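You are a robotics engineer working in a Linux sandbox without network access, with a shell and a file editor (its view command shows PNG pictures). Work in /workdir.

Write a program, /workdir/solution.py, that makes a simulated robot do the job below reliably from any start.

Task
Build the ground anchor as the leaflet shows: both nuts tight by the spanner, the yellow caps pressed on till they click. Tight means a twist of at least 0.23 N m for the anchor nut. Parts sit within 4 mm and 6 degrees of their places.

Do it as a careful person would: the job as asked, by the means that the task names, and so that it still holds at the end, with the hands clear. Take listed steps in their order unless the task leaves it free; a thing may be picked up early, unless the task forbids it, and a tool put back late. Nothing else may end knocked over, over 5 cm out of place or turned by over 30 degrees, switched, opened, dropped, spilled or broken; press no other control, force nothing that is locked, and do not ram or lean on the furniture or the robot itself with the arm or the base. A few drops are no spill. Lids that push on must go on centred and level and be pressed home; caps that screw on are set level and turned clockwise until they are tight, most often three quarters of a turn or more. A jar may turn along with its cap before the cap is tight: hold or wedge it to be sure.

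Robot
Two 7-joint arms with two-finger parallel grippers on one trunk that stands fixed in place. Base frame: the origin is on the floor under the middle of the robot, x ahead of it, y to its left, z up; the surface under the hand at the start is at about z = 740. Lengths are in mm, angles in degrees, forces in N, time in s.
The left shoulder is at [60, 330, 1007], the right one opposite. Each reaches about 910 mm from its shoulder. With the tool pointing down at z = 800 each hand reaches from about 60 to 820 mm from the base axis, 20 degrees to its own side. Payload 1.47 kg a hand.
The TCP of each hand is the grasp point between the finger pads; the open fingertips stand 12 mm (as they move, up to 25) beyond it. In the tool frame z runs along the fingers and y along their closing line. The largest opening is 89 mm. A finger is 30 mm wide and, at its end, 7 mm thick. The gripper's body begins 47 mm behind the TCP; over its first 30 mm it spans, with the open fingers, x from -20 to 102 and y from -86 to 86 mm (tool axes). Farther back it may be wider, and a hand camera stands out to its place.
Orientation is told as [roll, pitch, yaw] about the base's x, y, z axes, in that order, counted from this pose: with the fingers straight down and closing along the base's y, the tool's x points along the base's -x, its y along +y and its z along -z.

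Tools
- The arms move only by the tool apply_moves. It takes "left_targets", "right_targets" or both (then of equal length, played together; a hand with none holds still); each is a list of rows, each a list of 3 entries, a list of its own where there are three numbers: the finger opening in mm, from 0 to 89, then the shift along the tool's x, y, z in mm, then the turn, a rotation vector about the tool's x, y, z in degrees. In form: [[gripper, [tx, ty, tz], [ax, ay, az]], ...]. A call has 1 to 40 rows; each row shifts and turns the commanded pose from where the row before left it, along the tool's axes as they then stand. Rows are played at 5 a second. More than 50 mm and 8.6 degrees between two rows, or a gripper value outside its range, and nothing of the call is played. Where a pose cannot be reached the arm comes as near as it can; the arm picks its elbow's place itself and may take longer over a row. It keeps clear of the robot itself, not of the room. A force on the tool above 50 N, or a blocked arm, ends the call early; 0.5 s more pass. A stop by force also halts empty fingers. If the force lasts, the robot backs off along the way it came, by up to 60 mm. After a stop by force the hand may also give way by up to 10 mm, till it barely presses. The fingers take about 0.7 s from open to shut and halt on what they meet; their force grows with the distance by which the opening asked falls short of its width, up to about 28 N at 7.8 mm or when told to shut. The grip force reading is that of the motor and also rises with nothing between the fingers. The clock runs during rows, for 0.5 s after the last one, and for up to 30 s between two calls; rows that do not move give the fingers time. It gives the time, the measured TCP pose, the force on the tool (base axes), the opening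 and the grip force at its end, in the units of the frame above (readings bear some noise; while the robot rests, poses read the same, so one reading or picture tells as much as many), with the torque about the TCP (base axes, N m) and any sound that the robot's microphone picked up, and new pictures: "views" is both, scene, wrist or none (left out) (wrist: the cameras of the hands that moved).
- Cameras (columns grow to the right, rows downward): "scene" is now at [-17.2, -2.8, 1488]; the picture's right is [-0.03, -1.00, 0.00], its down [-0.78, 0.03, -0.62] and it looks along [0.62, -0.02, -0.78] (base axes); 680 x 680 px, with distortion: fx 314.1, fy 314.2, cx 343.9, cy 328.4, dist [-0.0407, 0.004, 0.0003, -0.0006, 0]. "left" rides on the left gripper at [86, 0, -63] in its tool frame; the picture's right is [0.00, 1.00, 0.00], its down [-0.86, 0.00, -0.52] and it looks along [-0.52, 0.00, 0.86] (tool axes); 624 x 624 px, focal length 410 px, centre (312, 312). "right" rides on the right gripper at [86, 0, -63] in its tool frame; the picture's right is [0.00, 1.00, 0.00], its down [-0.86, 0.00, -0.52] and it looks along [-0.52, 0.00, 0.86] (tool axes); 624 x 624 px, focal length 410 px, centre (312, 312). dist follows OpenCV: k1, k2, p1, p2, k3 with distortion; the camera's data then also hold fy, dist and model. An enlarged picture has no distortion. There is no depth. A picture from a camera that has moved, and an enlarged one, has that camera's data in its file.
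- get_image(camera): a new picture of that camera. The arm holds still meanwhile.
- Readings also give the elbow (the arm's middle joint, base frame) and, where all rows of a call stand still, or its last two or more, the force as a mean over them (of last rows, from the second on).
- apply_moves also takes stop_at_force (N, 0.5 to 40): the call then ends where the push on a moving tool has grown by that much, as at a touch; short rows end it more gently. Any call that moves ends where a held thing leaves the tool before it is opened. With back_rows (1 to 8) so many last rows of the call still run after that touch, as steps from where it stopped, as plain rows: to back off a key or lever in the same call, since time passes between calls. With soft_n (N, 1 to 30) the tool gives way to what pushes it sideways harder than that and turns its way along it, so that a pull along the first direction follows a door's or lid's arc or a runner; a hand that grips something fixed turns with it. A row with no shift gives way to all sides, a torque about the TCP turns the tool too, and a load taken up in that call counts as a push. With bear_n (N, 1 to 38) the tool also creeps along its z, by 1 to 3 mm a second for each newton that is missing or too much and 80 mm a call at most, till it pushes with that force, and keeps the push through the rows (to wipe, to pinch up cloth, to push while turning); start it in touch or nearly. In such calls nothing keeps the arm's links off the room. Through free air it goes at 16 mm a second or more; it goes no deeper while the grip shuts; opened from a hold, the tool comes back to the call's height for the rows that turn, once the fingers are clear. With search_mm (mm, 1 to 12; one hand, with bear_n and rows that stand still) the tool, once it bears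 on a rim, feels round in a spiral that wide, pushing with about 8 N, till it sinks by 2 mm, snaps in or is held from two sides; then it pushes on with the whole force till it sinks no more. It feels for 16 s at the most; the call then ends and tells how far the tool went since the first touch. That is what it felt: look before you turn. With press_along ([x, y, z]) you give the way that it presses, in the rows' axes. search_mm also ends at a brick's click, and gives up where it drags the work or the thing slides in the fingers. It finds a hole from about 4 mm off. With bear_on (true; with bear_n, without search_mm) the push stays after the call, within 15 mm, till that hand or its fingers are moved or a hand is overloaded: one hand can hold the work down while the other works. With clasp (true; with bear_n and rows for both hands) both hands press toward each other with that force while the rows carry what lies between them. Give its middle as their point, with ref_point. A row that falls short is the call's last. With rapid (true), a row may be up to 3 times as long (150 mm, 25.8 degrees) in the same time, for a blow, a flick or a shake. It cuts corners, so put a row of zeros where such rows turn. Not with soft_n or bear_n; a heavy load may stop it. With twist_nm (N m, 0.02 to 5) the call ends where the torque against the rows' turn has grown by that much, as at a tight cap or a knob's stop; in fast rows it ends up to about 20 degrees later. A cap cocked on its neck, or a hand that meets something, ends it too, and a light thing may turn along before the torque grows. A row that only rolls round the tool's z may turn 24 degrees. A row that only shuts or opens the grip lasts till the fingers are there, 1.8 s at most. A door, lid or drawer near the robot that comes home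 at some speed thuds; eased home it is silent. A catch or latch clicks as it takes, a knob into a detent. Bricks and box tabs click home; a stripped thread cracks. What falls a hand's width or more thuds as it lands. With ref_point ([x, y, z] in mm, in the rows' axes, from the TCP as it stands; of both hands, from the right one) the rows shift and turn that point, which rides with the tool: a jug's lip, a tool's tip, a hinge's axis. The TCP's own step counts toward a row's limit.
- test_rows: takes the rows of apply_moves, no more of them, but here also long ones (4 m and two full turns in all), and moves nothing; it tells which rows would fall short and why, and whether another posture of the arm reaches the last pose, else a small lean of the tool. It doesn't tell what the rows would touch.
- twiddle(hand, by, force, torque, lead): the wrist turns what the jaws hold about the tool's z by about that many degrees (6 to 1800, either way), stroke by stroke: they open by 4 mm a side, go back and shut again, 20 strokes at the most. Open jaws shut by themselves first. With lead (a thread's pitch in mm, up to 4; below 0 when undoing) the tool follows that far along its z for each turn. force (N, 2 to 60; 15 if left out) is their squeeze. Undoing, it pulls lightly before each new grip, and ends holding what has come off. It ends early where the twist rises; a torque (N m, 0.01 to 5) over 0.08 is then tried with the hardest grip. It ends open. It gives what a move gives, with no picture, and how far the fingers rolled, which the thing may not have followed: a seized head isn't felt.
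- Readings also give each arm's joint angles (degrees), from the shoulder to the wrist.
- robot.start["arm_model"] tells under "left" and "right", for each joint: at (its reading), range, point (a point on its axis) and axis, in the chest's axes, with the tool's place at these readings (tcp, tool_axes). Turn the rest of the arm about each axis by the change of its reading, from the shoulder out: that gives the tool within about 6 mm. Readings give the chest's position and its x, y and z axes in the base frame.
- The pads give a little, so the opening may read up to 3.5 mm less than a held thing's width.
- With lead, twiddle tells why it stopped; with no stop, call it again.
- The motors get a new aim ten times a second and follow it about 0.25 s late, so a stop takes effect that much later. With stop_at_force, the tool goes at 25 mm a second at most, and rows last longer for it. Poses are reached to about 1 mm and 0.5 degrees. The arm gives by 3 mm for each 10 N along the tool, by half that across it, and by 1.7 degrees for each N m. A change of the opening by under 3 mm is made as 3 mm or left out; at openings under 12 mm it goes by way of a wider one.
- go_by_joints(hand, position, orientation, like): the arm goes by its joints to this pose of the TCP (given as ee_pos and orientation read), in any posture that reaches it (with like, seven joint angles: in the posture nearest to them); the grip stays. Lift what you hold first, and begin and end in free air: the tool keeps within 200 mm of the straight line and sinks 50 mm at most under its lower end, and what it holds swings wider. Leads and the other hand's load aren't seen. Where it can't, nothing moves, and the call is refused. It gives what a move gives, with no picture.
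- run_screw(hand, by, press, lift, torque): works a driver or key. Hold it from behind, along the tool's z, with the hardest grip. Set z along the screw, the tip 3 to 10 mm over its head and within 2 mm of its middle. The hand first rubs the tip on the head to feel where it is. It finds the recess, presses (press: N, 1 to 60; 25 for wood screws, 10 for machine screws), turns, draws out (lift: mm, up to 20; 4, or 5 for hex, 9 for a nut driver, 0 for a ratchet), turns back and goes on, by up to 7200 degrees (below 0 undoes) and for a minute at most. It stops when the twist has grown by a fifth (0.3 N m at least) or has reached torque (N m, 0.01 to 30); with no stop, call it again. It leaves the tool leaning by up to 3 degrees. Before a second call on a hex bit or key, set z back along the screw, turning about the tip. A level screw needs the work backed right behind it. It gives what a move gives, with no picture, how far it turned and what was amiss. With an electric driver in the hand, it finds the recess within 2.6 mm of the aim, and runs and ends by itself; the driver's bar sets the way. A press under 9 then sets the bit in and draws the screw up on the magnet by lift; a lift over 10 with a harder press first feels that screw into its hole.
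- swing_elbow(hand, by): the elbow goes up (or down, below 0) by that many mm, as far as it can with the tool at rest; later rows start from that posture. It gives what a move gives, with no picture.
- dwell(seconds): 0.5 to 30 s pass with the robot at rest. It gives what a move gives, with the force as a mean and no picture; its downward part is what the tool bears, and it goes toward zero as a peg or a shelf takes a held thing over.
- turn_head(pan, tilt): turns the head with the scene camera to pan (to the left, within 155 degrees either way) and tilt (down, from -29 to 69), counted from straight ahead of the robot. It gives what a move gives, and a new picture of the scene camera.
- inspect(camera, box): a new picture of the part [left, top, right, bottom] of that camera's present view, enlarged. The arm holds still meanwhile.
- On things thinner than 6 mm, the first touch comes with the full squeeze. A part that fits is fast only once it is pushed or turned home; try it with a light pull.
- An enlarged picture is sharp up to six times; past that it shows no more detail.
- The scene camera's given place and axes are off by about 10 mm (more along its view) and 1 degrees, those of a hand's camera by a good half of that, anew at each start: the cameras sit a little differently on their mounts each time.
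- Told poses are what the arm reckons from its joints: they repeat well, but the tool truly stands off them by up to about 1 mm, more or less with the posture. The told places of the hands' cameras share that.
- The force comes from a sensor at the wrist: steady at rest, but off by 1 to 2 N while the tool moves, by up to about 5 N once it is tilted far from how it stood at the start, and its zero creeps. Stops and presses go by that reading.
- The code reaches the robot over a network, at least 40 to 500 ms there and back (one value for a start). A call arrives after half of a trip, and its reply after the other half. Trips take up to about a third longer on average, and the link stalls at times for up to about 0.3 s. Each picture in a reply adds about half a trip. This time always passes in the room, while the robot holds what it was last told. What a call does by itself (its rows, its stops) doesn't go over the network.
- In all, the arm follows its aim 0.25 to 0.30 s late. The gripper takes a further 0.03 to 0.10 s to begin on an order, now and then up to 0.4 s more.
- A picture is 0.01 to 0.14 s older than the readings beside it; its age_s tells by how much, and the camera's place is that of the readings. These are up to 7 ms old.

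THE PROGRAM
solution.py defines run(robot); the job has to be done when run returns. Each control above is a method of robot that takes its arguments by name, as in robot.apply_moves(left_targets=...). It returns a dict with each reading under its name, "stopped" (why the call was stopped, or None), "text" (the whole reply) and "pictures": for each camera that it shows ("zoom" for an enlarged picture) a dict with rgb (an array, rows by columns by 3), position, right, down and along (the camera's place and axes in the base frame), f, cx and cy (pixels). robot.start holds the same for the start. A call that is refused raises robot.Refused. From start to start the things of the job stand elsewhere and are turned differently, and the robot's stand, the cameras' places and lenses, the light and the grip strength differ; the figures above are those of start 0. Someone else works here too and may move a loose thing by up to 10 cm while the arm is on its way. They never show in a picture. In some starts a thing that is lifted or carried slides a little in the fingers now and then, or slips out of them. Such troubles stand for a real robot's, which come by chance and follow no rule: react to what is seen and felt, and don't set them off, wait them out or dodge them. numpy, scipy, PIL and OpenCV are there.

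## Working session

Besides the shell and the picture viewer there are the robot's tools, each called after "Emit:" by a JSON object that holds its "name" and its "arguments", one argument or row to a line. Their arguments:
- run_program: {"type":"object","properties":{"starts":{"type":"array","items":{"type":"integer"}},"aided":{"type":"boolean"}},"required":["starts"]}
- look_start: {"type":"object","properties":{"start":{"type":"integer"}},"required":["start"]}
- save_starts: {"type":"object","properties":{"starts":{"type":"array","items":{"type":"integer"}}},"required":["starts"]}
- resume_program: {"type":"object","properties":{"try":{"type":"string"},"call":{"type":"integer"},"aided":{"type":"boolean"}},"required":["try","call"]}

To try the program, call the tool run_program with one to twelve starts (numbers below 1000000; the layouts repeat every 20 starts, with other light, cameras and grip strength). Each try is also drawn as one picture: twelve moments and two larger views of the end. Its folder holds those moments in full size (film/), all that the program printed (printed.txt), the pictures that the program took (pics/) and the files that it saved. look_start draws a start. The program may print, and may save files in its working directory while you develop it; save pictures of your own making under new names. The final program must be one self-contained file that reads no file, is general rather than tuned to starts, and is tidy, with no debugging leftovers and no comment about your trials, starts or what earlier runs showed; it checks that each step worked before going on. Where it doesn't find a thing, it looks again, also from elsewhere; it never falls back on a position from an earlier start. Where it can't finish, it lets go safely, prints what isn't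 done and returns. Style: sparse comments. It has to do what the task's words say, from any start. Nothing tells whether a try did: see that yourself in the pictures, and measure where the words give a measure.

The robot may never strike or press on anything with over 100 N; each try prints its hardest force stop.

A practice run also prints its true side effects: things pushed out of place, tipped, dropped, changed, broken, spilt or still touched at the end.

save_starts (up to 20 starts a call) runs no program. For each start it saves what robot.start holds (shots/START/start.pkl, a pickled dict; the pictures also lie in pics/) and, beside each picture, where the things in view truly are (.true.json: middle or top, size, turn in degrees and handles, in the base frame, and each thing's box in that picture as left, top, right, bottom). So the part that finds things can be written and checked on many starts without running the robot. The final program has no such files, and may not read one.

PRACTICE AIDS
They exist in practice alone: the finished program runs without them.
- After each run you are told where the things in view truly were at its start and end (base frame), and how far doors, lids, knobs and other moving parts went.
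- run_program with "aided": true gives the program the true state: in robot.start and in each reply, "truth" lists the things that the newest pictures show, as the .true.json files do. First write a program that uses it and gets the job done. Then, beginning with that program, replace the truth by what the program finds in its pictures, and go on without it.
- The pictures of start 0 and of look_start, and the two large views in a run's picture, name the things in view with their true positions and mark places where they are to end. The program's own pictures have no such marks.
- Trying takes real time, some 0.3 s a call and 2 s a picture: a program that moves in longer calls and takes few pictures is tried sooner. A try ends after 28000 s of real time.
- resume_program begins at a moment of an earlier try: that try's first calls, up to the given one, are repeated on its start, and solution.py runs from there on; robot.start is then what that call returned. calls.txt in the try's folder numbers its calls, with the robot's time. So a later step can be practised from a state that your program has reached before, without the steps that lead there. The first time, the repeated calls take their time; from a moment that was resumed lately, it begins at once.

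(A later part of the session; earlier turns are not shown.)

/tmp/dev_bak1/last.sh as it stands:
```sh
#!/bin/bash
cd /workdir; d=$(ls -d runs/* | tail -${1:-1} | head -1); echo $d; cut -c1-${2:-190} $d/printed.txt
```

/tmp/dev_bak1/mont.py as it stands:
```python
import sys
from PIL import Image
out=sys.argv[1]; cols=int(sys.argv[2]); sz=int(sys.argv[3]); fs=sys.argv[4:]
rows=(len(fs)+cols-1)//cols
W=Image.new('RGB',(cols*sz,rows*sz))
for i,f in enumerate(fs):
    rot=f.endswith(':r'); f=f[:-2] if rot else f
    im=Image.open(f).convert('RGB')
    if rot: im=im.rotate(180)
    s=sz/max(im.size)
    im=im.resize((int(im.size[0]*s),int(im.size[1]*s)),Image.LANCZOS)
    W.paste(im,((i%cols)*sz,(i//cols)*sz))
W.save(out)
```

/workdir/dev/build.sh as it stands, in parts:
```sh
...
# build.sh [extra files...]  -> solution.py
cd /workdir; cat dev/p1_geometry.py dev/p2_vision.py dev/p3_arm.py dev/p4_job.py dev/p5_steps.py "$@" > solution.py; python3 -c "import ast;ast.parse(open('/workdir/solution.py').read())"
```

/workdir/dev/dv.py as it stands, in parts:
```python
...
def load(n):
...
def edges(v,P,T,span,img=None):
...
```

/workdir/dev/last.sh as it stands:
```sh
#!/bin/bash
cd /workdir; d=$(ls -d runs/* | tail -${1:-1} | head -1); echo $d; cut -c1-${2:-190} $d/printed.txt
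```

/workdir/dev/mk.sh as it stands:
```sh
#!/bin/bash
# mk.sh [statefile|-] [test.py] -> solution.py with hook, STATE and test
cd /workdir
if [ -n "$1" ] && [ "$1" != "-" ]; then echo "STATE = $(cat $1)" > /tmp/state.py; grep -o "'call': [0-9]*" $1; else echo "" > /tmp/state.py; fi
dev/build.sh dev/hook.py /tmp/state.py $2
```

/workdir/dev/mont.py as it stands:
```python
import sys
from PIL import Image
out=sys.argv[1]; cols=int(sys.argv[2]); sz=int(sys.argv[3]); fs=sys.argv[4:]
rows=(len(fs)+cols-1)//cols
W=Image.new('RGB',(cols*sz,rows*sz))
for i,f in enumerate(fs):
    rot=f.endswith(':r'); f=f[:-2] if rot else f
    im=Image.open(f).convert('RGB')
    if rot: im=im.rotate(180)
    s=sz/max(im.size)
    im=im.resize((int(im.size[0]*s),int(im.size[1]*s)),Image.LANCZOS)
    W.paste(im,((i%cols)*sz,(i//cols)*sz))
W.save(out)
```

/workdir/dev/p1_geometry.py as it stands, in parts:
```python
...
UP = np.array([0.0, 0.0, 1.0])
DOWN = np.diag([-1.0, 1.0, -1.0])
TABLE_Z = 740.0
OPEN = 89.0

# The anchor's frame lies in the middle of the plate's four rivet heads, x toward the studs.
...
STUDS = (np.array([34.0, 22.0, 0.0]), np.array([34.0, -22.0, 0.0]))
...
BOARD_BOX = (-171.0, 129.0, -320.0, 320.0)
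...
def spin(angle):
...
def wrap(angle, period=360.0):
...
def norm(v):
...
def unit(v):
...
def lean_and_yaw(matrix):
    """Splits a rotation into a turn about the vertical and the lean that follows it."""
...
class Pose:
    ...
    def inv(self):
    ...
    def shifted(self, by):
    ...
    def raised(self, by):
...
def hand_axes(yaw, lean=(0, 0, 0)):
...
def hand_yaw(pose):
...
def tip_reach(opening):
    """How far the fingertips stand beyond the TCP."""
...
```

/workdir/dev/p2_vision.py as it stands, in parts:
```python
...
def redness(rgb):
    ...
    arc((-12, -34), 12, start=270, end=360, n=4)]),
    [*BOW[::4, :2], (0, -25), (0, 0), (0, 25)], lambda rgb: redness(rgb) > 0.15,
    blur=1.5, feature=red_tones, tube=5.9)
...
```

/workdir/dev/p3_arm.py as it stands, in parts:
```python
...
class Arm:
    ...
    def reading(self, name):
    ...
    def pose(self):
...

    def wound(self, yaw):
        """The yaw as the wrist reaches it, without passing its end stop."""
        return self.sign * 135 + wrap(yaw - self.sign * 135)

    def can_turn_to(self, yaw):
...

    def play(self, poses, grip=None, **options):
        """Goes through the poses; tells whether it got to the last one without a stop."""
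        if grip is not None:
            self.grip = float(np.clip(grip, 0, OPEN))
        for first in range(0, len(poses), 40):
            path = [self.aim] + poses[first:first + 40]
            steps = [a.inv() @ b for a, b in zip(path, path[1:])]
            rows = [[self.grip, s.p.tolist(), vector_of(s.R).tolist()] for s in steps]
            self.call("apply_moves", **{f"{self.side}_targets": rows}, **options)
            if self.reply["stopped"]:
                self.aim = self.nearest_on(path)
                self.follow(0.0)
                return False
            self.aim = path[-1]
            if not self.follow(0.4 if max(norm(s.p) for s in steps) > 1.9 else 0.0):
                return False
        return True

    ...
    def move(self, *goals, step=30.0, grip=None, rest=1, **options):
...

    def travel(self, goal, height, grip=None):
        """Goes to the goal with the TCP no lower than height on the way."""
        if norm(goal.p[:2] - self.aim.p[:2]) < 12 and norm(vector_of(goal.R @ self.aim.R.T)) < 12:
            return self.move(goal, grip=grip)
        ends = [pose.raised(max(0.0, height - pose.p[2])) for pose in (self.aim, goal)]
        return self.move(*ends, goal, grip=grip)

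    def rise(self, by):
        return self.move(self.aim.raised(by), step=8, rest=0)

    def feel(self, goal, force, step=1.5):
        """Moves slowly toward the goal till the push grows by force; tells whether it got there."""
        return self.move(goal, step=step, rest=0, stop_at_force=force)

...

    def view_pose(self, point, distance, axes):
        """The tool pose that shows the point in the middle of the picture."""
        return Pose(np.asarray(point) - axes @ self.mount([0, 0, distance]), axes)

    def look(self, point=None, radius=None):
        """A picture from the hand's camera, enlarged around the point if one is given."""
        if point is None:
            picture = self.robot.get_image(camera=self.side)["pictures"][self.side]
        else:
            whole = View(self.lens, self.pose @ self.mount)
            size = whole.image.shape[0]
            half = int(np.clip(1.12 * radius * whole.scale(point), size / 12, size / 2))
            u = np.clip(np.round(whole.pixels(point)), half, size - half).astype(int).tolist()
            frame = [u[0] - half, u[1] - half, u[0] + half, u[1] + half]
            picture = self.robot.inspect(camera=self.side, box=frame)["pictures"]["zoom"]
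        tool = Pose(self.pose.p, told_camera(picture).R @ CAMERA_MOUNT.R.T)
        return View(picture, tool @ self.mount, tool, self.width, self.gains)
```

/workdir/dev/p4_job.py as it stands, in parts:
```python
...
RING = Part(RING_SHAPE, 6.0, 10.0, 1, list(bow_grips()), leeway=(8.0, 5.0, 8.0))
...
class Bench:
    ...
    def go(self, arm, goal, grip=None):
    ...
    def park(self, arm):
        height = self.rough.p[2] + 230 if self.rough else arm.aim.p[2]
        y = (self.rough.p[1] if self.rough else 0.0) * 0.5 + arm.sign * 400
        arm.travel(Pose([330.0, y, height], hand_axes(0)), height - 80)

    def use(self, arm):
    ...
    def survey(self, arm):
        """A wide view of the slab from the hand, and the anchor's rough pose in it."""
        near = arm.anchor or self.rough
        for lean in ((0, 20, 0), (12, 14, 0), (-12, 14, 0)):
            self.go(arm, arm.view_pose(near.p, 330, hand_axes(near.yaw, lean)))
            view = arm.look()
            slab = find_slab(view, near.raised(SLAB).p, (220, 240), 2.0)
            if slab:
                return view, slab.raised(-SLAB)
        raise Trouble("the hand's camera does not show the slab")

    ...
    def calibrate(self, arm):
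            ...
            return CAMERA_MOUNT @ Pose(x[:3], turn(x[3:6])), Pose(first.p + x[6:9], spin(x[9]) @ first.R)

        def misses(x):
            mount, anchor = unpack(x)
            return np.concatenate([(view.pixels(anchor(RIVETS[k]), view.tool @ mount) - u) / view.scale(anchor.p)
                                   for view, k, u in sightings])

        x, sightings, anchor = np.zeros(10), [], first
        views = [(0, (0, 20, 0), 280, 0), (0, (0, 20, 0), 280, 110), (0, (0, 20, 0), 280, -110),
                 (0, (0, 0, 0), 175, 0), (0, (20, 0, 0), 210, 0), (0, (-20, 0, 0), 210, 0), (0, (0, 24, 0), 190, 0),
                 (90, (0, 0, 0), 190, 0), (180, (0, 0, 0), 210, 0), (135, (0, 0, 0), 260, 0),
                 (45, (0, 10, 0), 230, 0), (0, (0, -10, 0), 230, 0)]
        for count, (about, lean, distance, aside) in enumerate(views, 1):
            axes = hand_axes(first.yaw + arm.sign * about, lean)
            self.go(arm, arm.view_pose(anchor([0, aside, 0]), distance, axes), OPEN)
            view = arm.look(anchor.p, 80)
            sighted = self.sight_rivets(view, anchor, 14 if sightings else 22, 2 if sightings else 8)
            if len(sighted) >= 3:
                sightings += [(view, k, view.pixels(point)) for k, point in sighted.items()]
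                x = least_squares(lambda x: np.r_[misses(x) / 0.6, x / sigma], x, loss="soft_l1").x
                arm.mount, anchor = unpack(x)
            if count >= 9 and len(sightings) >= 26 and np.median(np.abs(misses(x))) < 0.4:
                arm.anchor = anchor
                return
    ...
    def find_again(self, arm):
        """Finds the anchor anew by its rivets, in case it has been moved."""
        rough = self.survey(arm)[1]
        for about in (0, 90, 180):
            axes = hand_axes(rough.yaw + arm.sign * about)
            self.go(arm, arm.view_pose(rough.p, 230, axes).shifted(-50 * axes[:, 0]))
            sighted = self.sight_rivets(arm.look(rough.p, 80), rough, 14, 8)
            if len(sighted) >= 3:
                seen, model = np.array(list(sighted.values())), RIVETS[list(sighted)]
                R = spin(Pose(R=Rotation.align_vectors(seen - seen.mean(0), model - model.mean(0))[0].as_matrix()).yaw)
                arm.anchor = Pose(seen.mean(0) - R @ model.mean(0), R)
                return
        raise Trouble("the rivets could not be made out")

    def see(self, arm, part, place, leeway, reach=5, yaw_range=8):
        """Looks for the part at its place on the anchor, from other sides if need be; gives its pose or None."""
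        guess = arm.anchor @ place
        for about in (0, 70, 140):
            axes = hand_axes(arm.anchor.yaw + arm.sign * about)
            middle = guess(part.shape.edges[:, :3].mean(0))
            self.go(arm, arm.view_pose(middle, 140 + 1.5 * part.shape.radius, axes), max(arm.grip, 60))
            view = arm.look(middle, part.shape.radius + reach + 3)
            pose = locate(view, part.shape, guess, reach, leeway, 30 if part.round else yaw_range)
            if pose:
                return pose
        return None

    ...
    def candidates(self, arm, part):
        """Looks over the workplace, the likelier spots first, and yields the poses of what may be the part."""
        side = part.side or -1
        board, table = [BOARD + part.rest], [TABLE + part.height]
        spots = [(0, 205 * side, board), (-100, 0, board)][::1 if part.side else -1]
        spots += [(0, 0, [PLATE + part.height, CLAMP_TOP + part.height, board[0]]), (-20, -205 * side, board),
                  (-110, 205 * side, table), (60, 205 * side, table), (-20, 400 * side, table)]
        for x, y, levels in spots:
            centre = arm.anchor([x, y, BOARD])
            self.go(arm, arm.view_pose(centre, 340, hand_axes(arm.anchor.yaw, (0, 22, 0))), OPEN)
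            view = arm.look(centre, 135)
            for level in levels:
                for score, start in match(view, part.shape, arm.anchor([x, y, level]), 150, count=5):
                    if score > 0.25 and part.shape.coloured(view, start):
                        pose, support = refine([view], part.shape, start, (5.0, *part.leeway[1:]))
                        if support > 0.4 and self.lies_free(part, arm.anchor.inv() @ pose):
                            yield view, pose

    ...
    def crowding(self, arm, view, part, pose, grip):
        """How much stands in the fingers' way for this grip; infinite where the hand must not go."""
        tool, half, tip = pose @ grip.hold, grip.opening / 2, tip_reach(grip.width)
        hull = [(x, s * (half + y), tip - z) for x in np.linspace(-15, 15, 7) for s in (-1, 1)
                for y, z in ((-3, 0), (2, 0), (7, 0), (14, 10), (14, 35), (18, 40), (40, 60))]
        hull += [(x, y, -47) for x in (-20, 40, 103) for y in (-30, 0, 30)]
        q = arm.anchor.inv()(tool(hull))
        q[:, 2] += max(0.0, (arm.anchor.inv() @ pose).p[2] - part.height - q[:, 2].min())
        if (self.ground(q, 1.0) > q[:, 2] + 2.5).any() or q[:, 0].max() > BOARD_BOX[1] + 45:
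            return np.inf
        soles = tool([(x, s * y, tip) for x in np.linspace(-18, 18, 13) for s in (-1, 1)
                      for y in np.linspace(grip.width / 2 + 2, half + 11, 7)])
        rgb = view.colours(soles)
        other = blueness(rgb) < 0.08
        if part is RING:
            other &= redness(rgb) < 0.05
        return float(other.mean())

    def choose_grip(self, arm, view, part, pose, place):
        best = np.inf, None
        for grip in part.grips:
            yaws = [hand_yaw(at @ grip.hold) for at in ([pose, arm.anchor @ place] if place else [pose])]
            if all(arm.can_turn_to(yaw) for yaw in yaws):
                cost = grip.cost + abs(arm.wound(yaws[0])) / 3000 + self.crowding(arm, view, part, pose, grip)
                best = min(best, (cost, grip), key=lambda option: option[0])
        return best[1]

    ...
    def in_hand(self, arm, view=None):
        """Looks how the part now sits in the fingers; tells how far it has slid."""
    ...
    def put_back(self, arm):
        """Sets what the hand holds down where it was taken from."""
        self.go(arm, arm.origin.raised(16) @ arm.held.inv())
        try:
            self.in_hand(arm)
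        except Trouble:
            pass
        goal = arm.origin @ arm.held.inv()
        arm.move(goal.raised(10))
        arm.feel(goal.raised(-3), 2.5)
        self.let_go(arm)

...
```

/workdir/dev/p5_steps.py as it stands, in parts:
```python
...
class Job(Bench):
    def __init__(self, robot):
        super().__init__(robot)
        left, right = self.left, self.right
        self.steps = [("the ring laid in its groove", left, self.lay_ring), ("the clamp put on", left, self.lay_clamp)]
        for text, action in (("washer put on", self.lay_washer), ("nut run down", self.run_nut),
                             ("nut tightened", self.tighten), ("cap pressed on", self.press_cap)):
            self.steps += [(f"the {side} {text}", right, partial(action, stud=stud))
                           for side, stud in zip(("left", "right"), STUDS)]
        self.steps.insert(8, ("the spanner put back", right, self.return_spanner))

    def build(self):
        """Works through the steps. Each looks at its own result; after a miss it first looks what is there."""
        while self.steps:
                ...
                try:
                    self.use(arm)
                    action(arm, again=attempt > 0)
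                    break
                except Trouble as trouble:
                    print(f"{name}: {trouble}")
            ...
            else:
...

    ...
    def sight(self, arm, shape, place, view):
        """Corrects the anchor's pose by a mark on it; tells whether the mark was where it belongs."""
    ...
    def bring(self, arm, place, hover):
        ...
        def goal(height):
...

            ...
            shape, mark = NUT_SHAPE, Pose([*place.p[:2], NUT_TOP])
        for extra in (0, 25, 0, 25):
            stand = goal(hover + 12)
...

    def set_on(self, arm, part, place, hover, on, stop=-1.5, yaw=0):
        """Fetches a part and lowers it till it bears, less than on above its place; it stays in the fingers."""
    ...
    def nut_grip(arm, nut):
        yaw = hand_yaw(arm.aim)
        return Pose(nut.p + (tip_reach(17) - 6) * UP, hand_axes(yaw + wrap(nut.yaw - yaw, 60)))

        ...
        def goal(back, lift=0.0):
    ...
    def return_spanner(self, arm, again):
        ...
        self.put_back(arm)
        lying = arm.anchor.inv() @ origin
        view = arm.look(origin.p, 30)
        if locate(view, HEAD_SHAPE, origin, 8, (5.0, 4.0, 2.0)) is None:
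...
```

Emit:
{"name": "run_program", "arguments": {
  "starts": [3]
}}

```text
start 3: the program ran to its end; ended at 310 s after 176 calls; force stops 0; side effects: none; picture: runs/014_start3/film.png
truly, at the start (base frame, mm): anchor ring middle [462.0, 196.0, 763.0], turned 131.0 degrees; ring clamp middle [325.0, 150.0, 758.0], turned -16.0 degrees; thick washer middle [480.0, -195.0, 760.0], turned -90.0 degrees; thick washer middle [480.0, -265.0, 760.0], turned -90.0 degrees; anchor nut middle [410.0, -195.0, 761.0], turned -90.0 degrees; nut cap middle [369.0, -199.0, 759.0], turned -105.0 degrees; anchor nut middle [410.0, -265.0, 761.0], turned -90.0 degrees; nut cap middle [340.0, -265.0, 759.0], turned -90.0 degrees; anchor slab middle [412.0, -30.0, 789.0], turned -90.0 degrees; ground anchor board middle [390.0, -30.0, 752.0], turned -90.0 degrees; anchor leaflet middle [705.0, 62.0, 873.0], turned -82.0 degrees; fitting spanner middle [280.0, -61.0, 764.0], turned -90.0 degrees
truly, at the end (base frame, mm): anchor ring middle [394.0, -31.0, 799.0], turned -90.0 degrees; ring clamp middle [436.0, -30.0, 805.0], turned -90.0 degrees; thick washer middle [480.0, -195.0, 760.0], turned -90.0 degrees; thick washer middle [480.0, -265.0, 760.0], turned -90.0 degrees; anchor nut middle [410.0, -195.0, 761.0], turned -90.0 degrees; nut cap middle [369.0, -199.0, 759.0], turned -105.0 degrees; anchor nut middle [410.0, -265.0, 761.0], turned -90.0 degrees; nut cap middle [340.0, -265.0, 759.0], turned -90.0 degrees; fitting spanner middle [280.0, -61.0, 764.0], turned -90.0 degrees
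ft washer put on: a move was cut short
  #156 t285.0 r apply p[414.0 10.1 988.9] o[-0.5 20.2 0.6] F[0.4 0.2 0.0] T[-0.02 0.05 0.01] w88.8/0.1 right hand out of reach, approached as far as the arm can: row 3 (row 3: joint 7 at its end (1 is at the shoulder); short by 9.0 mm and 1.0 degrees)
  #161 t290.5 r apply p[416.2 9.4 975.8] o[0.0 20.1 0.3] F[0.1 0.1 -0.1] T[-0.01 0.01 0.01] w88.8/0.1 right hand out of reach, approached as far as the arm can: row 3 (row 3: joint 7 at its end (1 is at the shoulder); short by 16.0 mm and 0.0 degrees)
the left washer put on: a move was cut short
  #162 t291.6 r apply p[415.1 9.7 984.4] o[0.1 20.0 0.3] F[0.0 0.6 0.0] T[-0.08 -0.01 0.03] w88.8/0.1 right hand out of reach, approached as far as the arm can: row 2 (row 2: joint 7 at its end (1 is at the shoulder); short by 7.0 mm and 0.0 degrees)
  #167 t297.2 r apply p[416.0 9.4 975.8] o[-0.2 20.2 0.1] F[0.3 0.2 0.4] T[-0.03 0.01 0.02] w88.8/0.0 right hand out of reach, approached as far as the arm can: row 3 (row 3: joint 7 at its end (1 is at the shoulder); short by 16.0 mm and 0.0 degrees)
the left washer put on: a move was cut short
  #168 t298.4 r apply p[414.7 9.0 989.0] o[-0.3 20.1 0.6] F[0.0 0.3 0.0] T[-0.04 -0.01 0.02] w88.8/0.0 right hand out of reach, approached as far as the arm can: row 3 (row 3: joint 7 at its end (1 is at the shoulder); short by 9.0 mm and 1.0 degrees)
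  #173 t303.9 r apply p[415.8 9.6 975.5] o[-0.2 20.2 -0.3] F[-0.2 0.3 0.0] T[-0.03 -0.03 0.02] w88.8/0.0 right hand out of reach, approached as far as the arm can: row 3 (row 3: joint 7 at its end (1 is at the shoulder); short by 17.0 mm and 0.0 degrees)
the left washer put on: a move was cut short
  #174 t305.1 r apply p[414.0 8.4 989.2] o[-0.1 20.2 0.2] F[0.3 0.1 0.1] T[-0.01 0.03 0.01] w88.8/0.1 right hand out of reach, approached as far as the arm can: row 3 (row 3: joint 7 at its end (1 is at the shoulder); short by 9.0 mm and 1.0 degrees)
not done: the left washer put on
not done: the right washer put on
not done: the left nut run down
not done: the right nut run down
not done: the left nut tightened
not done: the right nut tightened
not done: the spanner put back
not done: the left cap pressed on
not done: the right cap pressed on
END left ['the left washer put on', 'the right washer put on', 'the left nut run down', 'the right nut run down', 'the left nut tightened', 'the right nut tightened', 'the spanner put back', 'the left cap pressed on', 'the right cap pressed on'] real 337 cpu 16
```

```bash
cd /workdir; dev/last.sh 1 230 | grep -v "^    v" | grep -n -E "STEP|CAL|SEE|SIGHT|SLID|GOAL|reach" | head -24; python3 -c "
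import pickle,numpy as np
s=pickle.load(open('shots/3/start.pkl','rb'))
for h in('left','right'):
    m=s['arm_model'][h]
    print(h,m if not isinstance(m,dict) else '')
    for k,v in (m.items() if isinstance(m,dict) else []): print(k,v)
"
```

```text
2:CAL left [ 1.03 -3.74 -2.3 ] [ 0.25 -0.42 -0.37] [411.17 -29.86 792.88 | 0.0 0.0 y0.0] [0.95 0.97 1.08] call 20
3:STEP 0.0 the ring laid in its groove call 20 t 28.4 real 20 cpu 3
11:  SIGHT studs None
13:  SIGHT studs None
17:  SIGHT studs None
19:  SIGHT studs None
22:  SLID 1.28 [-8.90 -59.15 -21.49 | 0.1 -0.1 y-126.4]
31:STEP 0.1 the ring laid in its groove call 54 t 92.0 real 89 cpu 6
35:  SEE ring None
43:  SIGHT studs None
45:  SIGHT studs None
49:  SIGHT studs None
51:  SIGHT studs None
54:  SLID 1.02 [-8.90 -59.17 -21.96 | 0.4 -0.2 y-126.7]
63:STEP 0.2 the ring laid in its groove call 94 t 165.5 real 181 cpu 9
67:  SEE ring None
75:  SIGHT studs [-0.21 -0.24 0.21 | 0.0 0.0 y-0.1]
76:  SLID 1.65 [-12.26 -57.10 -21.47 | 0.2 -0.2 y-137.3]
78:  GOAL [377.11 -63.83 819.70 | -0.1 -0.6 y137.4]
83:  SEE ring [1.04 -0.43 -0.13 | -0.3 -0.3 y-0.0]
84:STEP 1.0 the clamp put on call 118 t 214.0 real 234 cpu 10
93:  SIGHT studs [0.60 0.28 -0.01 | 0.0 0.0 y0.1]
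94:  SLID 0.62 [-0.25 9.79 -16.68 | -0.1 0.1 y90.3]
96:  GOAL [435.74 -29.91 829.11 | -0.0 -0.2 y-90.2]
left 
at [28.82, -2.94, 2.85, 108.06, 0.13, 74.89, -148.34]
range [[-175.0, 175.0], [-116.0, 118.0], [-175.0, 175.0], [-3.0, 181.0], [-175.0, 175.0], [-95.0, 178.0], [-175.0, 175.0]]
point [[60.0, 330.0, 0.0], [60.0, 330.0, 0.0], [46.8, 337.2, 292.6], [91.4, 309.7, 295.3], [390.1, 125.5, 280.8], [390.1, 125.5, 280.8], [454.8, 85.7, 183.8]]
axis [[0.0, 0.0, -1.0], [0.4821, 0.8761, 0.0], [0.045, -0.0247, -0.9987], [0.525, 0.8511, 0.0026], [-0.822, 0.5063, 0.2608], [0.5245, 0.8514, 0.0004], [-0.0001, -0.0003, 1.0]]
slides [False, False, False, False, False, False, False]
tcp [454.8, 85.8, 34.0]
tool_axes [[-1.0, -0.0004, -0.0001], [-0.0004, 1.0, 0.0003], [0.0001, 0.0003, -1.0]]
right 
at [-60.92, -30.74, 40.34, 117.22, 19.37, 87.29, 154.24]
range [[-175.0, 175.0], [-116.0, 118.0], [-175.0, 175.0], [-3.0, 181.0], [-175.0, 175.0], [-95.0, 178.0], [-175.0, 175.0]]
point [[60.0, -330.0, 0.0], [60.0, -330.0, 0.0], [-12.8, -199.1, 251.8], [33.6, -212.7, 272.3], [356.1, -339.5, 329.3], [356.1, -339.5, 329.3], [424.6, -372.5, 232.3]]
axis [[0.0, 0.0, 1.0], [0.8739, 0.486, 0.0], [-0.2484, 0.4467, 0.8595], [0.3956, 0.8567, -0.3309], [0.8999, -0.4336, -0.0468], [0.4341, 0.9009, 0.0005], [0.0006, 0.0002, -1.0]]
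slides [False, False, False, False, False, False, False]
tcp [424.7, -372.5, 82.5]
tool_axes [[-1.0, -0.0006, -0.0006], [-0.0006, 1.0, 0.0002], [0.0006, 0.0002, -1.0]]
```

```bash
cd /workdir; dev/last.sh 1 230 | sed -n '4,75p' | cut -c1-210; cd runs/014_start3; ls o*.jpg | head -30 | tr '\n' ' '
```

```text
  #21 t34.9 l apply p[419.2 176.3 995.4] o[0.0 21.9 0.3] F[0.0 -0.5 0.2] T[0.08 0.01 -0.04] w88.8/0.1
    v11 ring [438.44 175.44 762.28 | -4.5 -4.4 y-139.0] sup 0.99 col True
  #23 t38.7 l apply p[458.0 234.8 806.3] o[-3.5 -4.9 -11.3] F[0.4 -0.4 0.1] T[0.07 0.05 0.0] w27.6/0.0
    v12 ring [438.91 175.33 762.08 | -5.2 -5.4 y-138.7] sup 0.96 col True tool [-10.82 -59.37 -47.06 | -0.6 -1.3 y-127.2]
    v12 ring [438.39 175.57 762.52 | -5.1 -5.0 y-139.0] sup 0.93 col True tool [-11.35 -59.26 -46.57 | -0.6 -0.9 y-127.5]
  #25 t40.1 l apply p[458.5 235.2 794.0] o[-3.9 -5.8 -11.3] F[-0.1 0.0 -0.3] T[-0.02 0.0 -0.01] w27.6/0.0
  #26 t41.8 l apply p[457.9 235.0 779.8] o[-3.9 -5.8 -11.3] F[-0.4 0.0 -0.1] T[0.01 -0.04 0.0] w27.6/0.1
  #27 t43.4 l apply p[457.7 234.3 779.8] o[-4.0 -5.8 -11.8] F[-0.6 -2.6 -0.2] T[-0.03 -0.03 0.02] w15.2/27.9
  #28 t44.5 l apply p[457.1 235.3 793.5] o[-3.8 -5.7 -11.8] F[0.3 -0.1 -2.5] T[0.11 0.06 -0.01] w15.2/28.4
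  #29 t49.7 l apply p[345.1 -23.9 869.7] o[0.0 0.2 126.8] F[-0.1 -0.5 -2.4] T[0.01 0.05 0.01] w15.2/28.0
    v13 studs [444.92 -30.01 826.10 | 0.0 0.0 y-0.0] sup 0.41 col True tool [-64.47 -76.25 -43.96 | 0.1 -0.2 y-126.8]
  SIGHT studs None
  #31 t51.5 l apply p[331.3 -4.4 868.7] o[0.2 0.3 127.3] F[0.0 0.0 -2.4] T[-0.07 0.07 -0.01] w15.2/27.9
    v14 studs [441.92 -31.09 826.18 | 0.0 0.0 y0.0] sup 0.00 col False
  SIGHT studs None
  #33 t56.4 l apply p[412.3 -28.8 1026.4] o[0.2 19.8 0.2] F[0.0 0.0 -2.5] T[0.09 0.02 0.0] w15.2/28.2
  #35 t58.8 l apply p[429.5 -28.0 927.9] o[-0.2 0.2 0.0] F[0.2 0.0 -2.9] T[0.08 0.08 -0.01] w15.2/28.2
  #37 t63.9 l apply p[346.4 -24.1 869.4] o[0.2 0.2 127.1] F[0.1 0.0 -2.4] T[-0.05 0.09 0.0] w15.2/27.9
    v17 studs [445.20 -29.91 826.11 | 0.0 0.0 y-0.0] sup 0.41 col True tool [-63.91 -75.52 -43.39 | -0.1 -0.2 y-127.0]
  SIGHT studs None
  #39 t65.6 l apply p[330.7 -4.2 869.8] o[0.1 0.0 127.1] F[0.3 0.1 -2.5] T[-0.08 0.11 0.0] w15.2/27.8
    v18 studs [441.25 -32.11 826.18 | 0.0 0.0 y-2.9] sup 0.00 col False
  SIGHT studs None
  #41 t70.6 l apply p[411.9 -29.2 1026.9] o[0.2 19.8 0.3] F[-0.1 -0.6 -2.3] T[0.18 0.02 -0.05] w15.2/28.0
  #43 t73.0 l apply p[429.1 -27.5 927.4] o[-0.1 0.2 0.1] F[0.2 -0.1 -2.2] T[0.1 0.05 -0.02] w15.2/27.9
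    v21 ring [420.25 -86.70 906.05 | 0.0 -0.1 y-126.3] sup 0.90 col True tool [-8.90 -59.15 -21.49 | 0.1 -0.1 y-126.4]
  SLID 1.28 [-8.90 -59.15 -21.49 | 0.1 -0.1 y-126.4]
  #46 t78.1 l apply p[371.8 -57.4 857.7] o[-0.1 0.3 126.4] F[0.3 -0.2 -2.0] T[-0.03 0.12 -0.02] w15.2/27.9
    v22 ring [424.81 -29.35 836.28 | -0.0 0.1 y-0.1] sup 0.88 col False tool [-8.65 -59.26 -21.66 | 0.3 -0.4 y-126.4]
the ring laid in its groove: the ring is not seen in the fingers
  #48 t79.8 l apply p[371.8 -58.5 887.2] o[-0.2 0.0 126.4] F[0.1 -0.5 -2.3] T[0.0 0.1 -0.02] w15.2/28.0
  #49 t85.1 l apply p[457.4 233.9 797.7] o[-3.8 -5.8 -12.3] F[0.1 0.1 -2.3] T[0.06 0.04 0.0] w15.2/27.8
    v23 ring [437.76 176.29 779.26 | -4.7 -5.2 y-138.8] sup 0.92 col True tool [-8.82 -59.17 -21.57 | 0.3 -0.2 y-126.4]
  #51 t86.4 l apply p[459.2 233.0 789.8] o[-4.2 -5.9 -12.6] F[-0.2 -0.2 -2.2] T[0.13 -0.01 0.0] w15.2/27.9
  #52 t88.8 l apply p[458.2 233.3 780.5] o[-4.2 -5.8 -12.6] F[-0.1 -0.2 -2.4] T[0.13 0.01 0.0] w15.2/27.6 stopped in row 9 (left hand): touch
  #53 t90.5 l apply p[458.3 233.3 780.5] o[-4.2 -5.9 -12.6] F[-0.2 -0.3 0.3] T[0.06 -0.01 -0.01] w23.7/0.0
  #54 t92.0 l apply p[458.6 233.4 810.4] o[-4.1 -5.9 -12.6] F[0.2 0.1 -0.6] T[-0.04 0.05 -0.02] w23.7/0.0
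STEP 0.1 the ring laid in its groove call 54 t 92.0 real 89 cpu 6
  #55 t95.6 l apply p[362.8 -29.8 945.7] o[0.0 0.1 0.0] F[0.3 -0.7 -0.3] T[0.11 0.06 0.0] w59.6/0.1
    v24 ring [422.56 -30.03 796.73 | -0.1 -0.4 y5.8] sup 0.04 col False
  #57 t99.1 l apply p[384.5 -62.5 946.0] o[0.1 0.1 70.2] F[0.2 -0.4 -0.3] T[0.05 0.06 0.01] w59.6/0.1
    v25 ring [422.98 -29.51 798.29 | 0.3 0.2 y-8.0] sup 0.03 col False
  #59 t102.6 l apply p[423.4 -52.6 945.0] o[0.1 -0.1 140.1] F[0.2 -0.5 -0.1] T[0.08 0.05 0.0] w59.6/0.0
    v26 ring [425.40 -27.52 799.51 | 2.6 0.6 y-1.0] sup 0.09 col False
  SEE ring None
  #61 t108.1 l apply p[418.0 176.4 994.9] o[-0.1 22.1 0.1] F[0.2 -0.3 -0.2] T[0.06 0.07 -0.03] w88.3/0.1
    v27 ring [437.96 175.74 762.04 | -4.6 -4.4 y-139.3] sup 0.96 col True
  #63 t111.9 l apply p[458.9 235.5 806.7] o[-3.8 -5.2 -11.7] F[-0.2 -0.3 0.0] T[0.04 -0.01 0.01] w27.6/0.0
    v28 ring [438.63 175.65 761.90 | -5.1 -5.5 y-139.1] sup 0.98 col True tool [-11.78 -59.70 -47.92 | -0.1 -1.1 y-127.2]
    v28 ring [437.95 175.89 762.43 | -5.0 -4.9 y-139.4] sup 0.85 col True tool [-12.44 -59.65 -47.32 | -0.2 -0.5 y-127.5]
  #65 t113.3 l apply p[458.1 235.7 794.7] o[-3.7 -5.7 -11.7] F[-0.2 0.1 -0.4] T[-0.03 -0.01 0.0] w27.6/0.1
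  #66 t115.0 l apply p[458.2 235.5 780.1] o[-4.1 -5.8 -11.8] F[-0.2 -0.4 0.1] T[0.04 -0.01 0.0] w27.6/0.1
  #67 t116.8 l apply p[457.4 234.5 780.1] o[-4.2 -5.8 -11.8] F[-0.9 -3.2 -0.3] T[-0.01 -0.04 0.07] w15.2/28.0
  #68 t117.9 l apply p[457.5 235.3 793.7] o[-3.8 -5.7 -11.9] F[-0.4 -0.6 -2.6] T[0.15 -0.02 0.0] w15.2/28.0
  #69 t123.1 l apply p[345.7 -24.8 868.6] o[-0.6 0.2 127.3] F[0.1 -0.1 -2.4] T[-0.07 0.11 -0.01] w15.2/27.8
    v29 studs [444.81 -29.89 826.32 | 0.0 0.0 y-0.0] sup 0.41 col True tool [-63.86 -75.34 -43.38 | 0.6 -0.2 y-127.3]
  SIGHT studs None
  #71 t124.9 l apply p[330.1 -4.5 868.7] o[-0.4 0.2 127.4] F[0.3 -0.2 -2.6] T[-0.04 0.12 -0.01] w15.2/27.7
    v30 studs [440.89 -31.93 826.18 | 0.0 0.0 y-3.0] sup 0.00 col False
  SIGHT studs None
  #73 t129.8 l apply p[411.6 -29.0 1026.6] o[0.1 19.8 0.3] F[0.3 0.0 -2.6] T[0.09 0.07 -0.01] w15.2/27.9
  #75 t132.2 l apply p[429.1 -27.0 927.4] o[-0.1 0.1 0.2] F[0.0 0.1 -2.4] T[0.06 0.02 0.0] w15.2/27.4
  #77 t137.3 l apply p[346.4 -25.2 869.6] o[-0.4 0.1 127.4] F[0.2 -0.2 -2.0] T[-0.03 0.1 0.0] w15.2/27.6
    v33 studs [444.93 -29.73 826.34 | 0.0 0.0 y-0.0] sup 0.43 col True tool [-63.28 -75.23 -44.00 | 0.4 -0.1 y-127.4]
  SIGHT studs None
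  #79 t139.0 l apply p[330.8 -4.5 869.1] o[-0.4 0.1 127.4] F[-0.1 -0.5 -2.7] T[0.0 0.06 0.0] w15.2/27.5
    v34 studs [441.34 -31.81 826.18 | 0.0 0.0 y-3.0] sup 0.00 col False
  SIGHT studs None
  #81 t143.9 l apply p[412.2 -28.4 1026.4] o[0.1 20.0 0.3] F[0.0 -0.3 -2.0] T[0.13 0.0 -0.01] w15.2/27.3
  #83 t146.3 l apply p[429.2 -27.6 927.3] o[-0.1 0.0 -0.4] F[0.4 -0.4 -2.4] T[0.13 0.1 -0.01] w15.2/27.9
    v37 ring [419.91 -86.74 905.42 | 0.3 -0.4 y-127.1] sup 0.89 col True tool [-8.90 -59.17 -21.96 | 0.4 -0.2 y-126.7]
  SLID 1.02 [-8.90 -59.17 -21.96 | 0.4 -0.2 y-126.7]
o011.jpg o012.jpg o013.jpg o014.jpg o017.jpg o018.jpg o021.jpg o022.jpg o023.jpg o024.jpg o025.jpg o026.jpg o027.jpg o028.jpg o029.jpg o030.jpg o033.jpg o034.jpg o037.jpg o038.jpg o039.jpg o040.jpg o041.jpg o042.jpg o043.jpg o044.jpg o045.jpg o046.jpg o047.jpg o048.jpg 
```

```bash
cd /workdir/runs/014_start3; grep "studs \[" printed.txt | tail -3; python3 ../../dev/mont.py /tmp/m.png 3 500 o013.jpg o014.jpg o022.jpg $(grep "studs \[" printed.txt | grep "^    v" | tail -2 | awk '{printf "o%03d.jpg ", substr($1,2)}') v021.png
```

```text
  SIGHT studs [-0.21 -0.24 0.21 | 0.0 0.0 y-0.1]
    v51 studs [445.61 -29.78 826.39 | -0.0 0.0 y0.0] sup 0.65 col True tool [-60.60 9.92 -47.40 | 0.2 -0.3 y89.6]
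  SIGHT studs [0.60 0.28 -0.01 | 0.0 0.0 y0.1]
```

View /tmp/m.png

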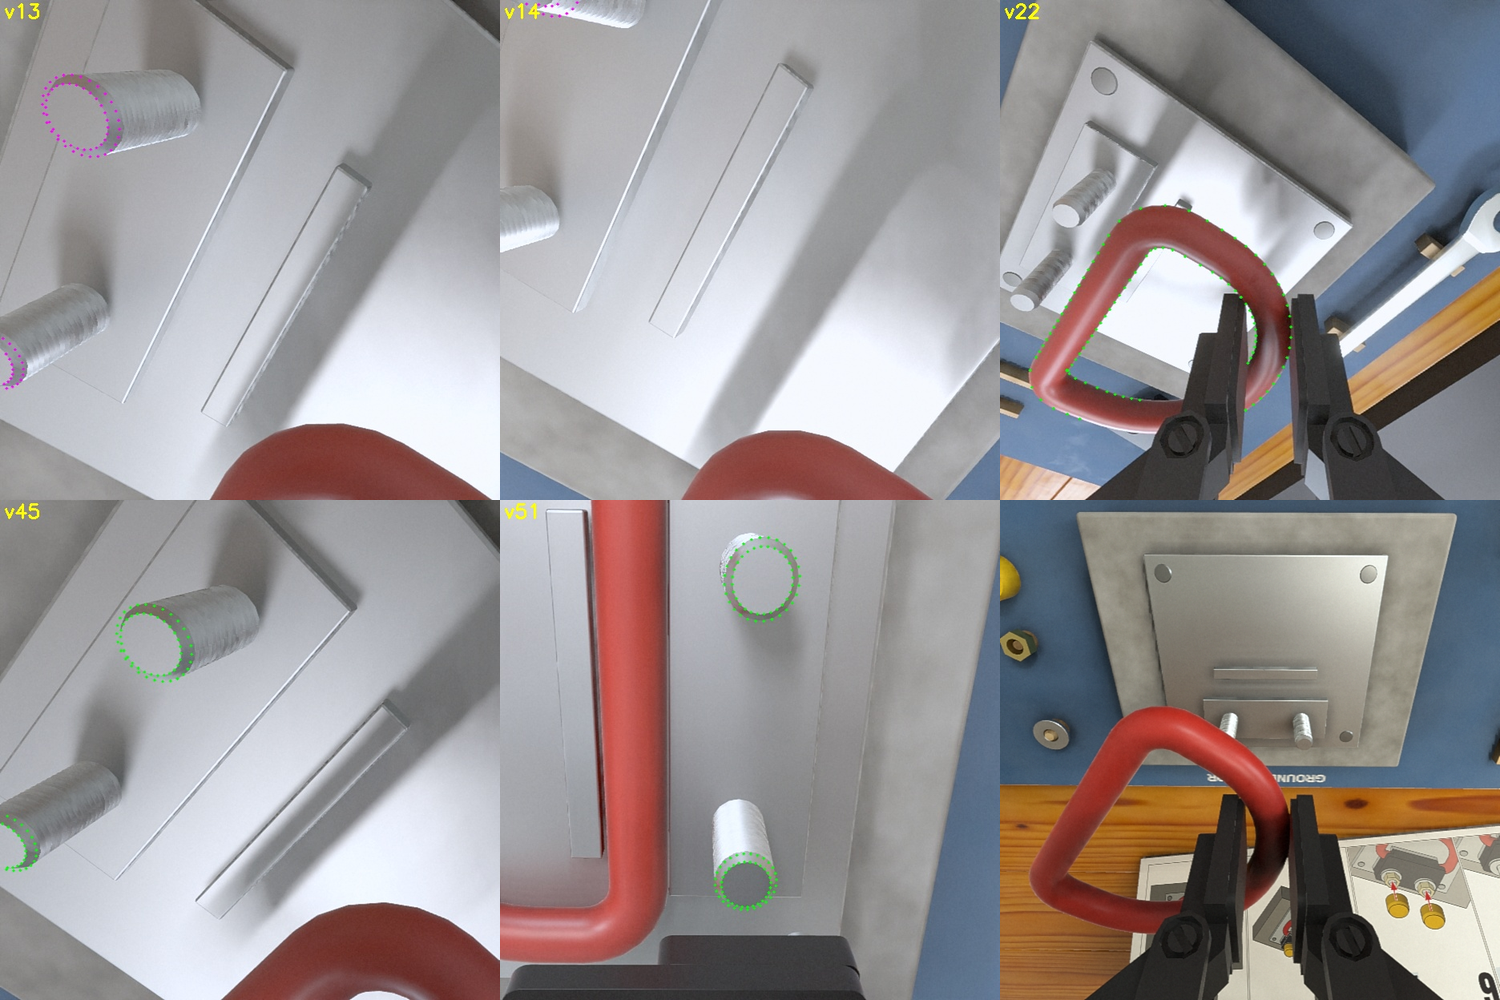

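```bash
cd /workdir; python3 - <<'E'
def sub(f,a,b,n=1):
    s=open(f).read(); assert s.count(a)>=1,(f,a); open(f,'w').write(s.replace(a,b))
def between(f,a,b,new):
    s=open(f).read(); i=s.index(a); k=s.index(b,i); open(f,'w').write(s[:i]+new+s[k:])
f='dev/p3_arm.py'
between(f,"    def wound(","    def play(",'''    def bearing(self, point):
        return np.degrees(np.arctan2(point[1] - self.sign * SHOULDER[1], point[0] - SHOULDER[0]))

    def roll(self, pose):
        """About how far the wrist is rolled from the middle of its range in that pose."""
        return wrap(hand_yaw(pose) - self.bearing(pose.p) - 180)

    @staticmethod
    def route(start, goal, step, swing=None):
        (lean0, yaw0), (lean1, yaw1) = lean_and_yaw(start.R @ DOWN), lean_and_yaw(goal.R @ DOWN)
        swing = wrap(yaw1 - yaw0) if swing is None else swing
        n = int(np.ceil(max(norm(goal.p - start.p) / step, np.hypot(swing, norm(lean1 - lean0)) / 7.7, 1)))
        return [Pose(start.p + t * (goal.p - start.p), hand_axes(yaw0 + t * swing, lean0 + t * (lean1 - lean0)))
                for t in np.arange(1, n + 1) / n]

''')
between(f,"    def travel(","    def rise(",'''    def travel(self, goal, height, grip=None):
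        """Goes to the goal with the TCP no lower than height on the way, and the wrist turning the way it can."""
        swing = wrap(hand_yaw(goal) - hand_yaw(self.aim))
        if norm(goal.p[:2] - self.aim.p[:2]) < 12 and abs(swing) < 12:
            return self.move(goal, grip=grip)
        rolled = self.sign * self.reading("joint angles")[6]
        wanted = self.roll(goal) - rolled + self.bearing(goal.p) - self.bearing(self.aim.p)
        swing += 360 * round((wanted - swing) / 360)
        up, over = (pose.raised(max(0.0, height - pose.p[2])) for pose in (self.aim, goal))
        return self.play(self.route(self.aim, up, 30) + self.route(up, over, 30, swing)
                         + self.route(over, goal, 30) + [goal], grip)

''')
between(f,"    def view_pose(","    def look(",'''    def view_pose(self, point, distance, yaw, pitch=0.0, roll=0.0):
        """The tool pose that shows the point in the middle of the picture."""
        axes = hand_axes(yaw, spin(yaw) @ [roll, pitch, 0])
        return Pose(np.asarray(point) - axes @ self.mount([0, 0, distance]), axes)

''')
sub('dev/p1_geometry.py',"OPEN = 89.0\n","SHOULDER = (60.0, 330.0)\nOPEN = 89.0\n")
sub('dev/p2_vision.py',"redness(rgb) > 0.15","redness(rgb) > 0.07")
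f='dev/p4_job.py'
sub(f,"hand_axes(0)), height - 80)","hand_axes(arm.sign * 120)), height - 80)")
sub(f,'''        for lean in ((0, 20, 0), (12, 14, 0), (-12, 14, 0)):
            self.go(arm, arm.view_pose(near.p, 330, hand_axes(near.yaw, lean)))
''','''        for about, pitch in ((90, 20), (135, 12), (60, 12)):
            self.go(arm, arm.view_pose(near.p, 330, arm.sign * about, pitch))
''')
between(f,"        views = [(0, (0, 20, 0), 280, 0)","            view = arm.look(anchor.p, 80)",'''        views = [(280, 90, 20, 0, (0, 0)), (280, 90, 20, 0, (0, 110)), (280, 90, 20, 0, (0, -110)),
                 (175, 90, 0, 0, (0, 0)), (210, 30, 0, 0, (0, 0)), (210, 60, 0, 20, (0, 0)), (210, 120, 0, -20, (0, 0)),
                 (190, 180, 0, 0, (0, 0)), (200, 235, 0, 0, (0, 0)), (260, 135, 0, 0, (0, 0)),
                 (190, 150, 24, 0, (0, 0)), (230, 60, 10, 0, (-50, 0)), (230, 110, -10, 0, (0, 0))]
        for count, (distance, about, pitch, roll, aside) in enumerate(views, 1):
            self.go(arm, arm.view_pose(anchor([*aside, 0]), distance, arm.sign * about, pitch, roll), OPEN)
''')
sub(f,'''        for about in (0, 90, 180):
            axes = hand_axes(rough.yaw + arm.sign * about)
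            self.go(arm, arm.view_pose(rough.p, 230, axes).shifted(-50 * axes[:, 0]))
''','''        for about in (90, 150, 210):
            stand = arm.view_pose(rough.p, 230, arm.sign * about)
            self.go(arm, stand.shifted(-50 * stand.R[:, 0]))
''')
sub(f,'''        for about in (0, 70, 140):
            axes = hand_axes(arm.anchor.yaw + arm.sign * about)
            middle = guess(part.shape.edges[:, :3].mean(0))
            self.go(arm, arm.view_pose(middle, 140 + 1.5 * part.shape.radius, axes), max(arm.grip, 60))
''','''        middle = guess(part.shape.edges[:, :3].mean(0))
        for about in (180, 110, 40) if part.round else (90, 150, 210):
            self.go(arm, arm.view_pose(middle, 140 + 1.5 * part.shape.radius, arm.sign * about), max(arm.grip, 60))
''')
sub(f,"arm.view_pose(centre, 340, hand_axes(arm.anchor.yaw, (0, 22, 0)))","arm.view_pose(centre, 340, arm.anchor.yaw + arm.sign * 90, 22)")
sub(f,'''            yaws = [hand_yaw(at @ grip.hold) for at in ([pose, arm.anchor @ place] if place else [pose])]
            if all(arm.can_turn_to(yaw) for yaw in yaws):
                cost = grip.cost + abs(arm.wound(yaws[0])) / 3000 + self.crowding(arm, view, part, pose, grip)
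''','''            roll = max(abs(arm.roll(at @ grip.hold)) for at in ([pose, arm.anchor @ place] if place else [pose]))
            if roll < 160:
                cost = grip.cost + (roll / 200) ** 4 / 4 + self.crowding(arm, view, part, pose, grip)
''')
sub(f,'''        return float(other.mean())''','''        return float(other.mean()) + max(0.0, q[:, 0].max() - BOARD_BOX[1]) / 400''')
f='dev/p5_steps.py'
sub(f,'''        for text, action in (("washer put on", self.lay_washer), ("nut run down", self.run_nut),
                             ("nut tightened", self.tighten), ("cap pressed on", self.press_cap)):
            self.steps += [(f"the {side} {text}", right, partial(action, stud=stud))
                           for side, stud in zip(("left", "right"), STUDS)]
        self.steps.insert(8, ("the spanner put back", right, self.return_spanner))
''','''        for text, arm, action in (("washer put on", right, self.lay_washer), ("nut run down", right, self.run_nut),
                                  ("nut tightened", left, self.tighten), ("cap pressed on", right, self.press_cap)):
            self.steps += [(f"the {side} {text}", arm, partial(action, stud=stud))
                           for side, stud in zip(("left", "right"), STUDS)]
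        self.steps.insert(8, ("the spanner put back", left, self.return_spanner))
''')
sub(f,'''                    self.use(arm)
''','''                    self.use(arm)
                    if attempt:
                        self.find_again(arm)
''')
between(f,"        for extra in (0, 25, 0, 25):","        self.in_hand(arm)\n        for _ in range(3):",'''        if arm.part is RING:
            self.go(arm, goal(hover + 8))
        else:
            for extra in (0, 20, 10):
                stand = goal(hover + 12)
                front = arm.held(arm.part.shape.edges[:, :3])[:, 0].max()
                rear = (stand.inv() @ arm.anchor @ mark)(shape.edges[:, :3])[:, 0].min()
                self.go(arm, stand.shifted((rear - max(front, 15) + 5 - extra) * unit(stand.R[:, 0] * [1, 1, 0])))
                if self.sight(arm, shape, mark, arm.look(arm.anchor(mark.p), shape.radius + 6)):
                    break
                if extra == 20:
                    self.find_again(arm)
''')
sub(f,"stop=-1.5, yaw=0)","stop=-1.5, yaw=180)")
sub(f,'''        yaw = hand_yaw(arm.aim)
        return Pose(nut.p + (tip_reach(17) - 6) * UP, hand_axes(yaw + wrap(nut.yaw - yaw, 60)))''','''        yaw = hand_yaw(arm.aim) - np.clip(arm.roll(arm.aim), -30, 30)
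        return Pose(nut.p + (tip_reach(17) - 6) * UP, hand_axes(yaw + wrap(nut.yaw - yaw, 60)))''')
sub(f,"        lying = arm.anchor.inv() @ origin\n","")
E
dev/mk.sh
```

```text
(no output)
```

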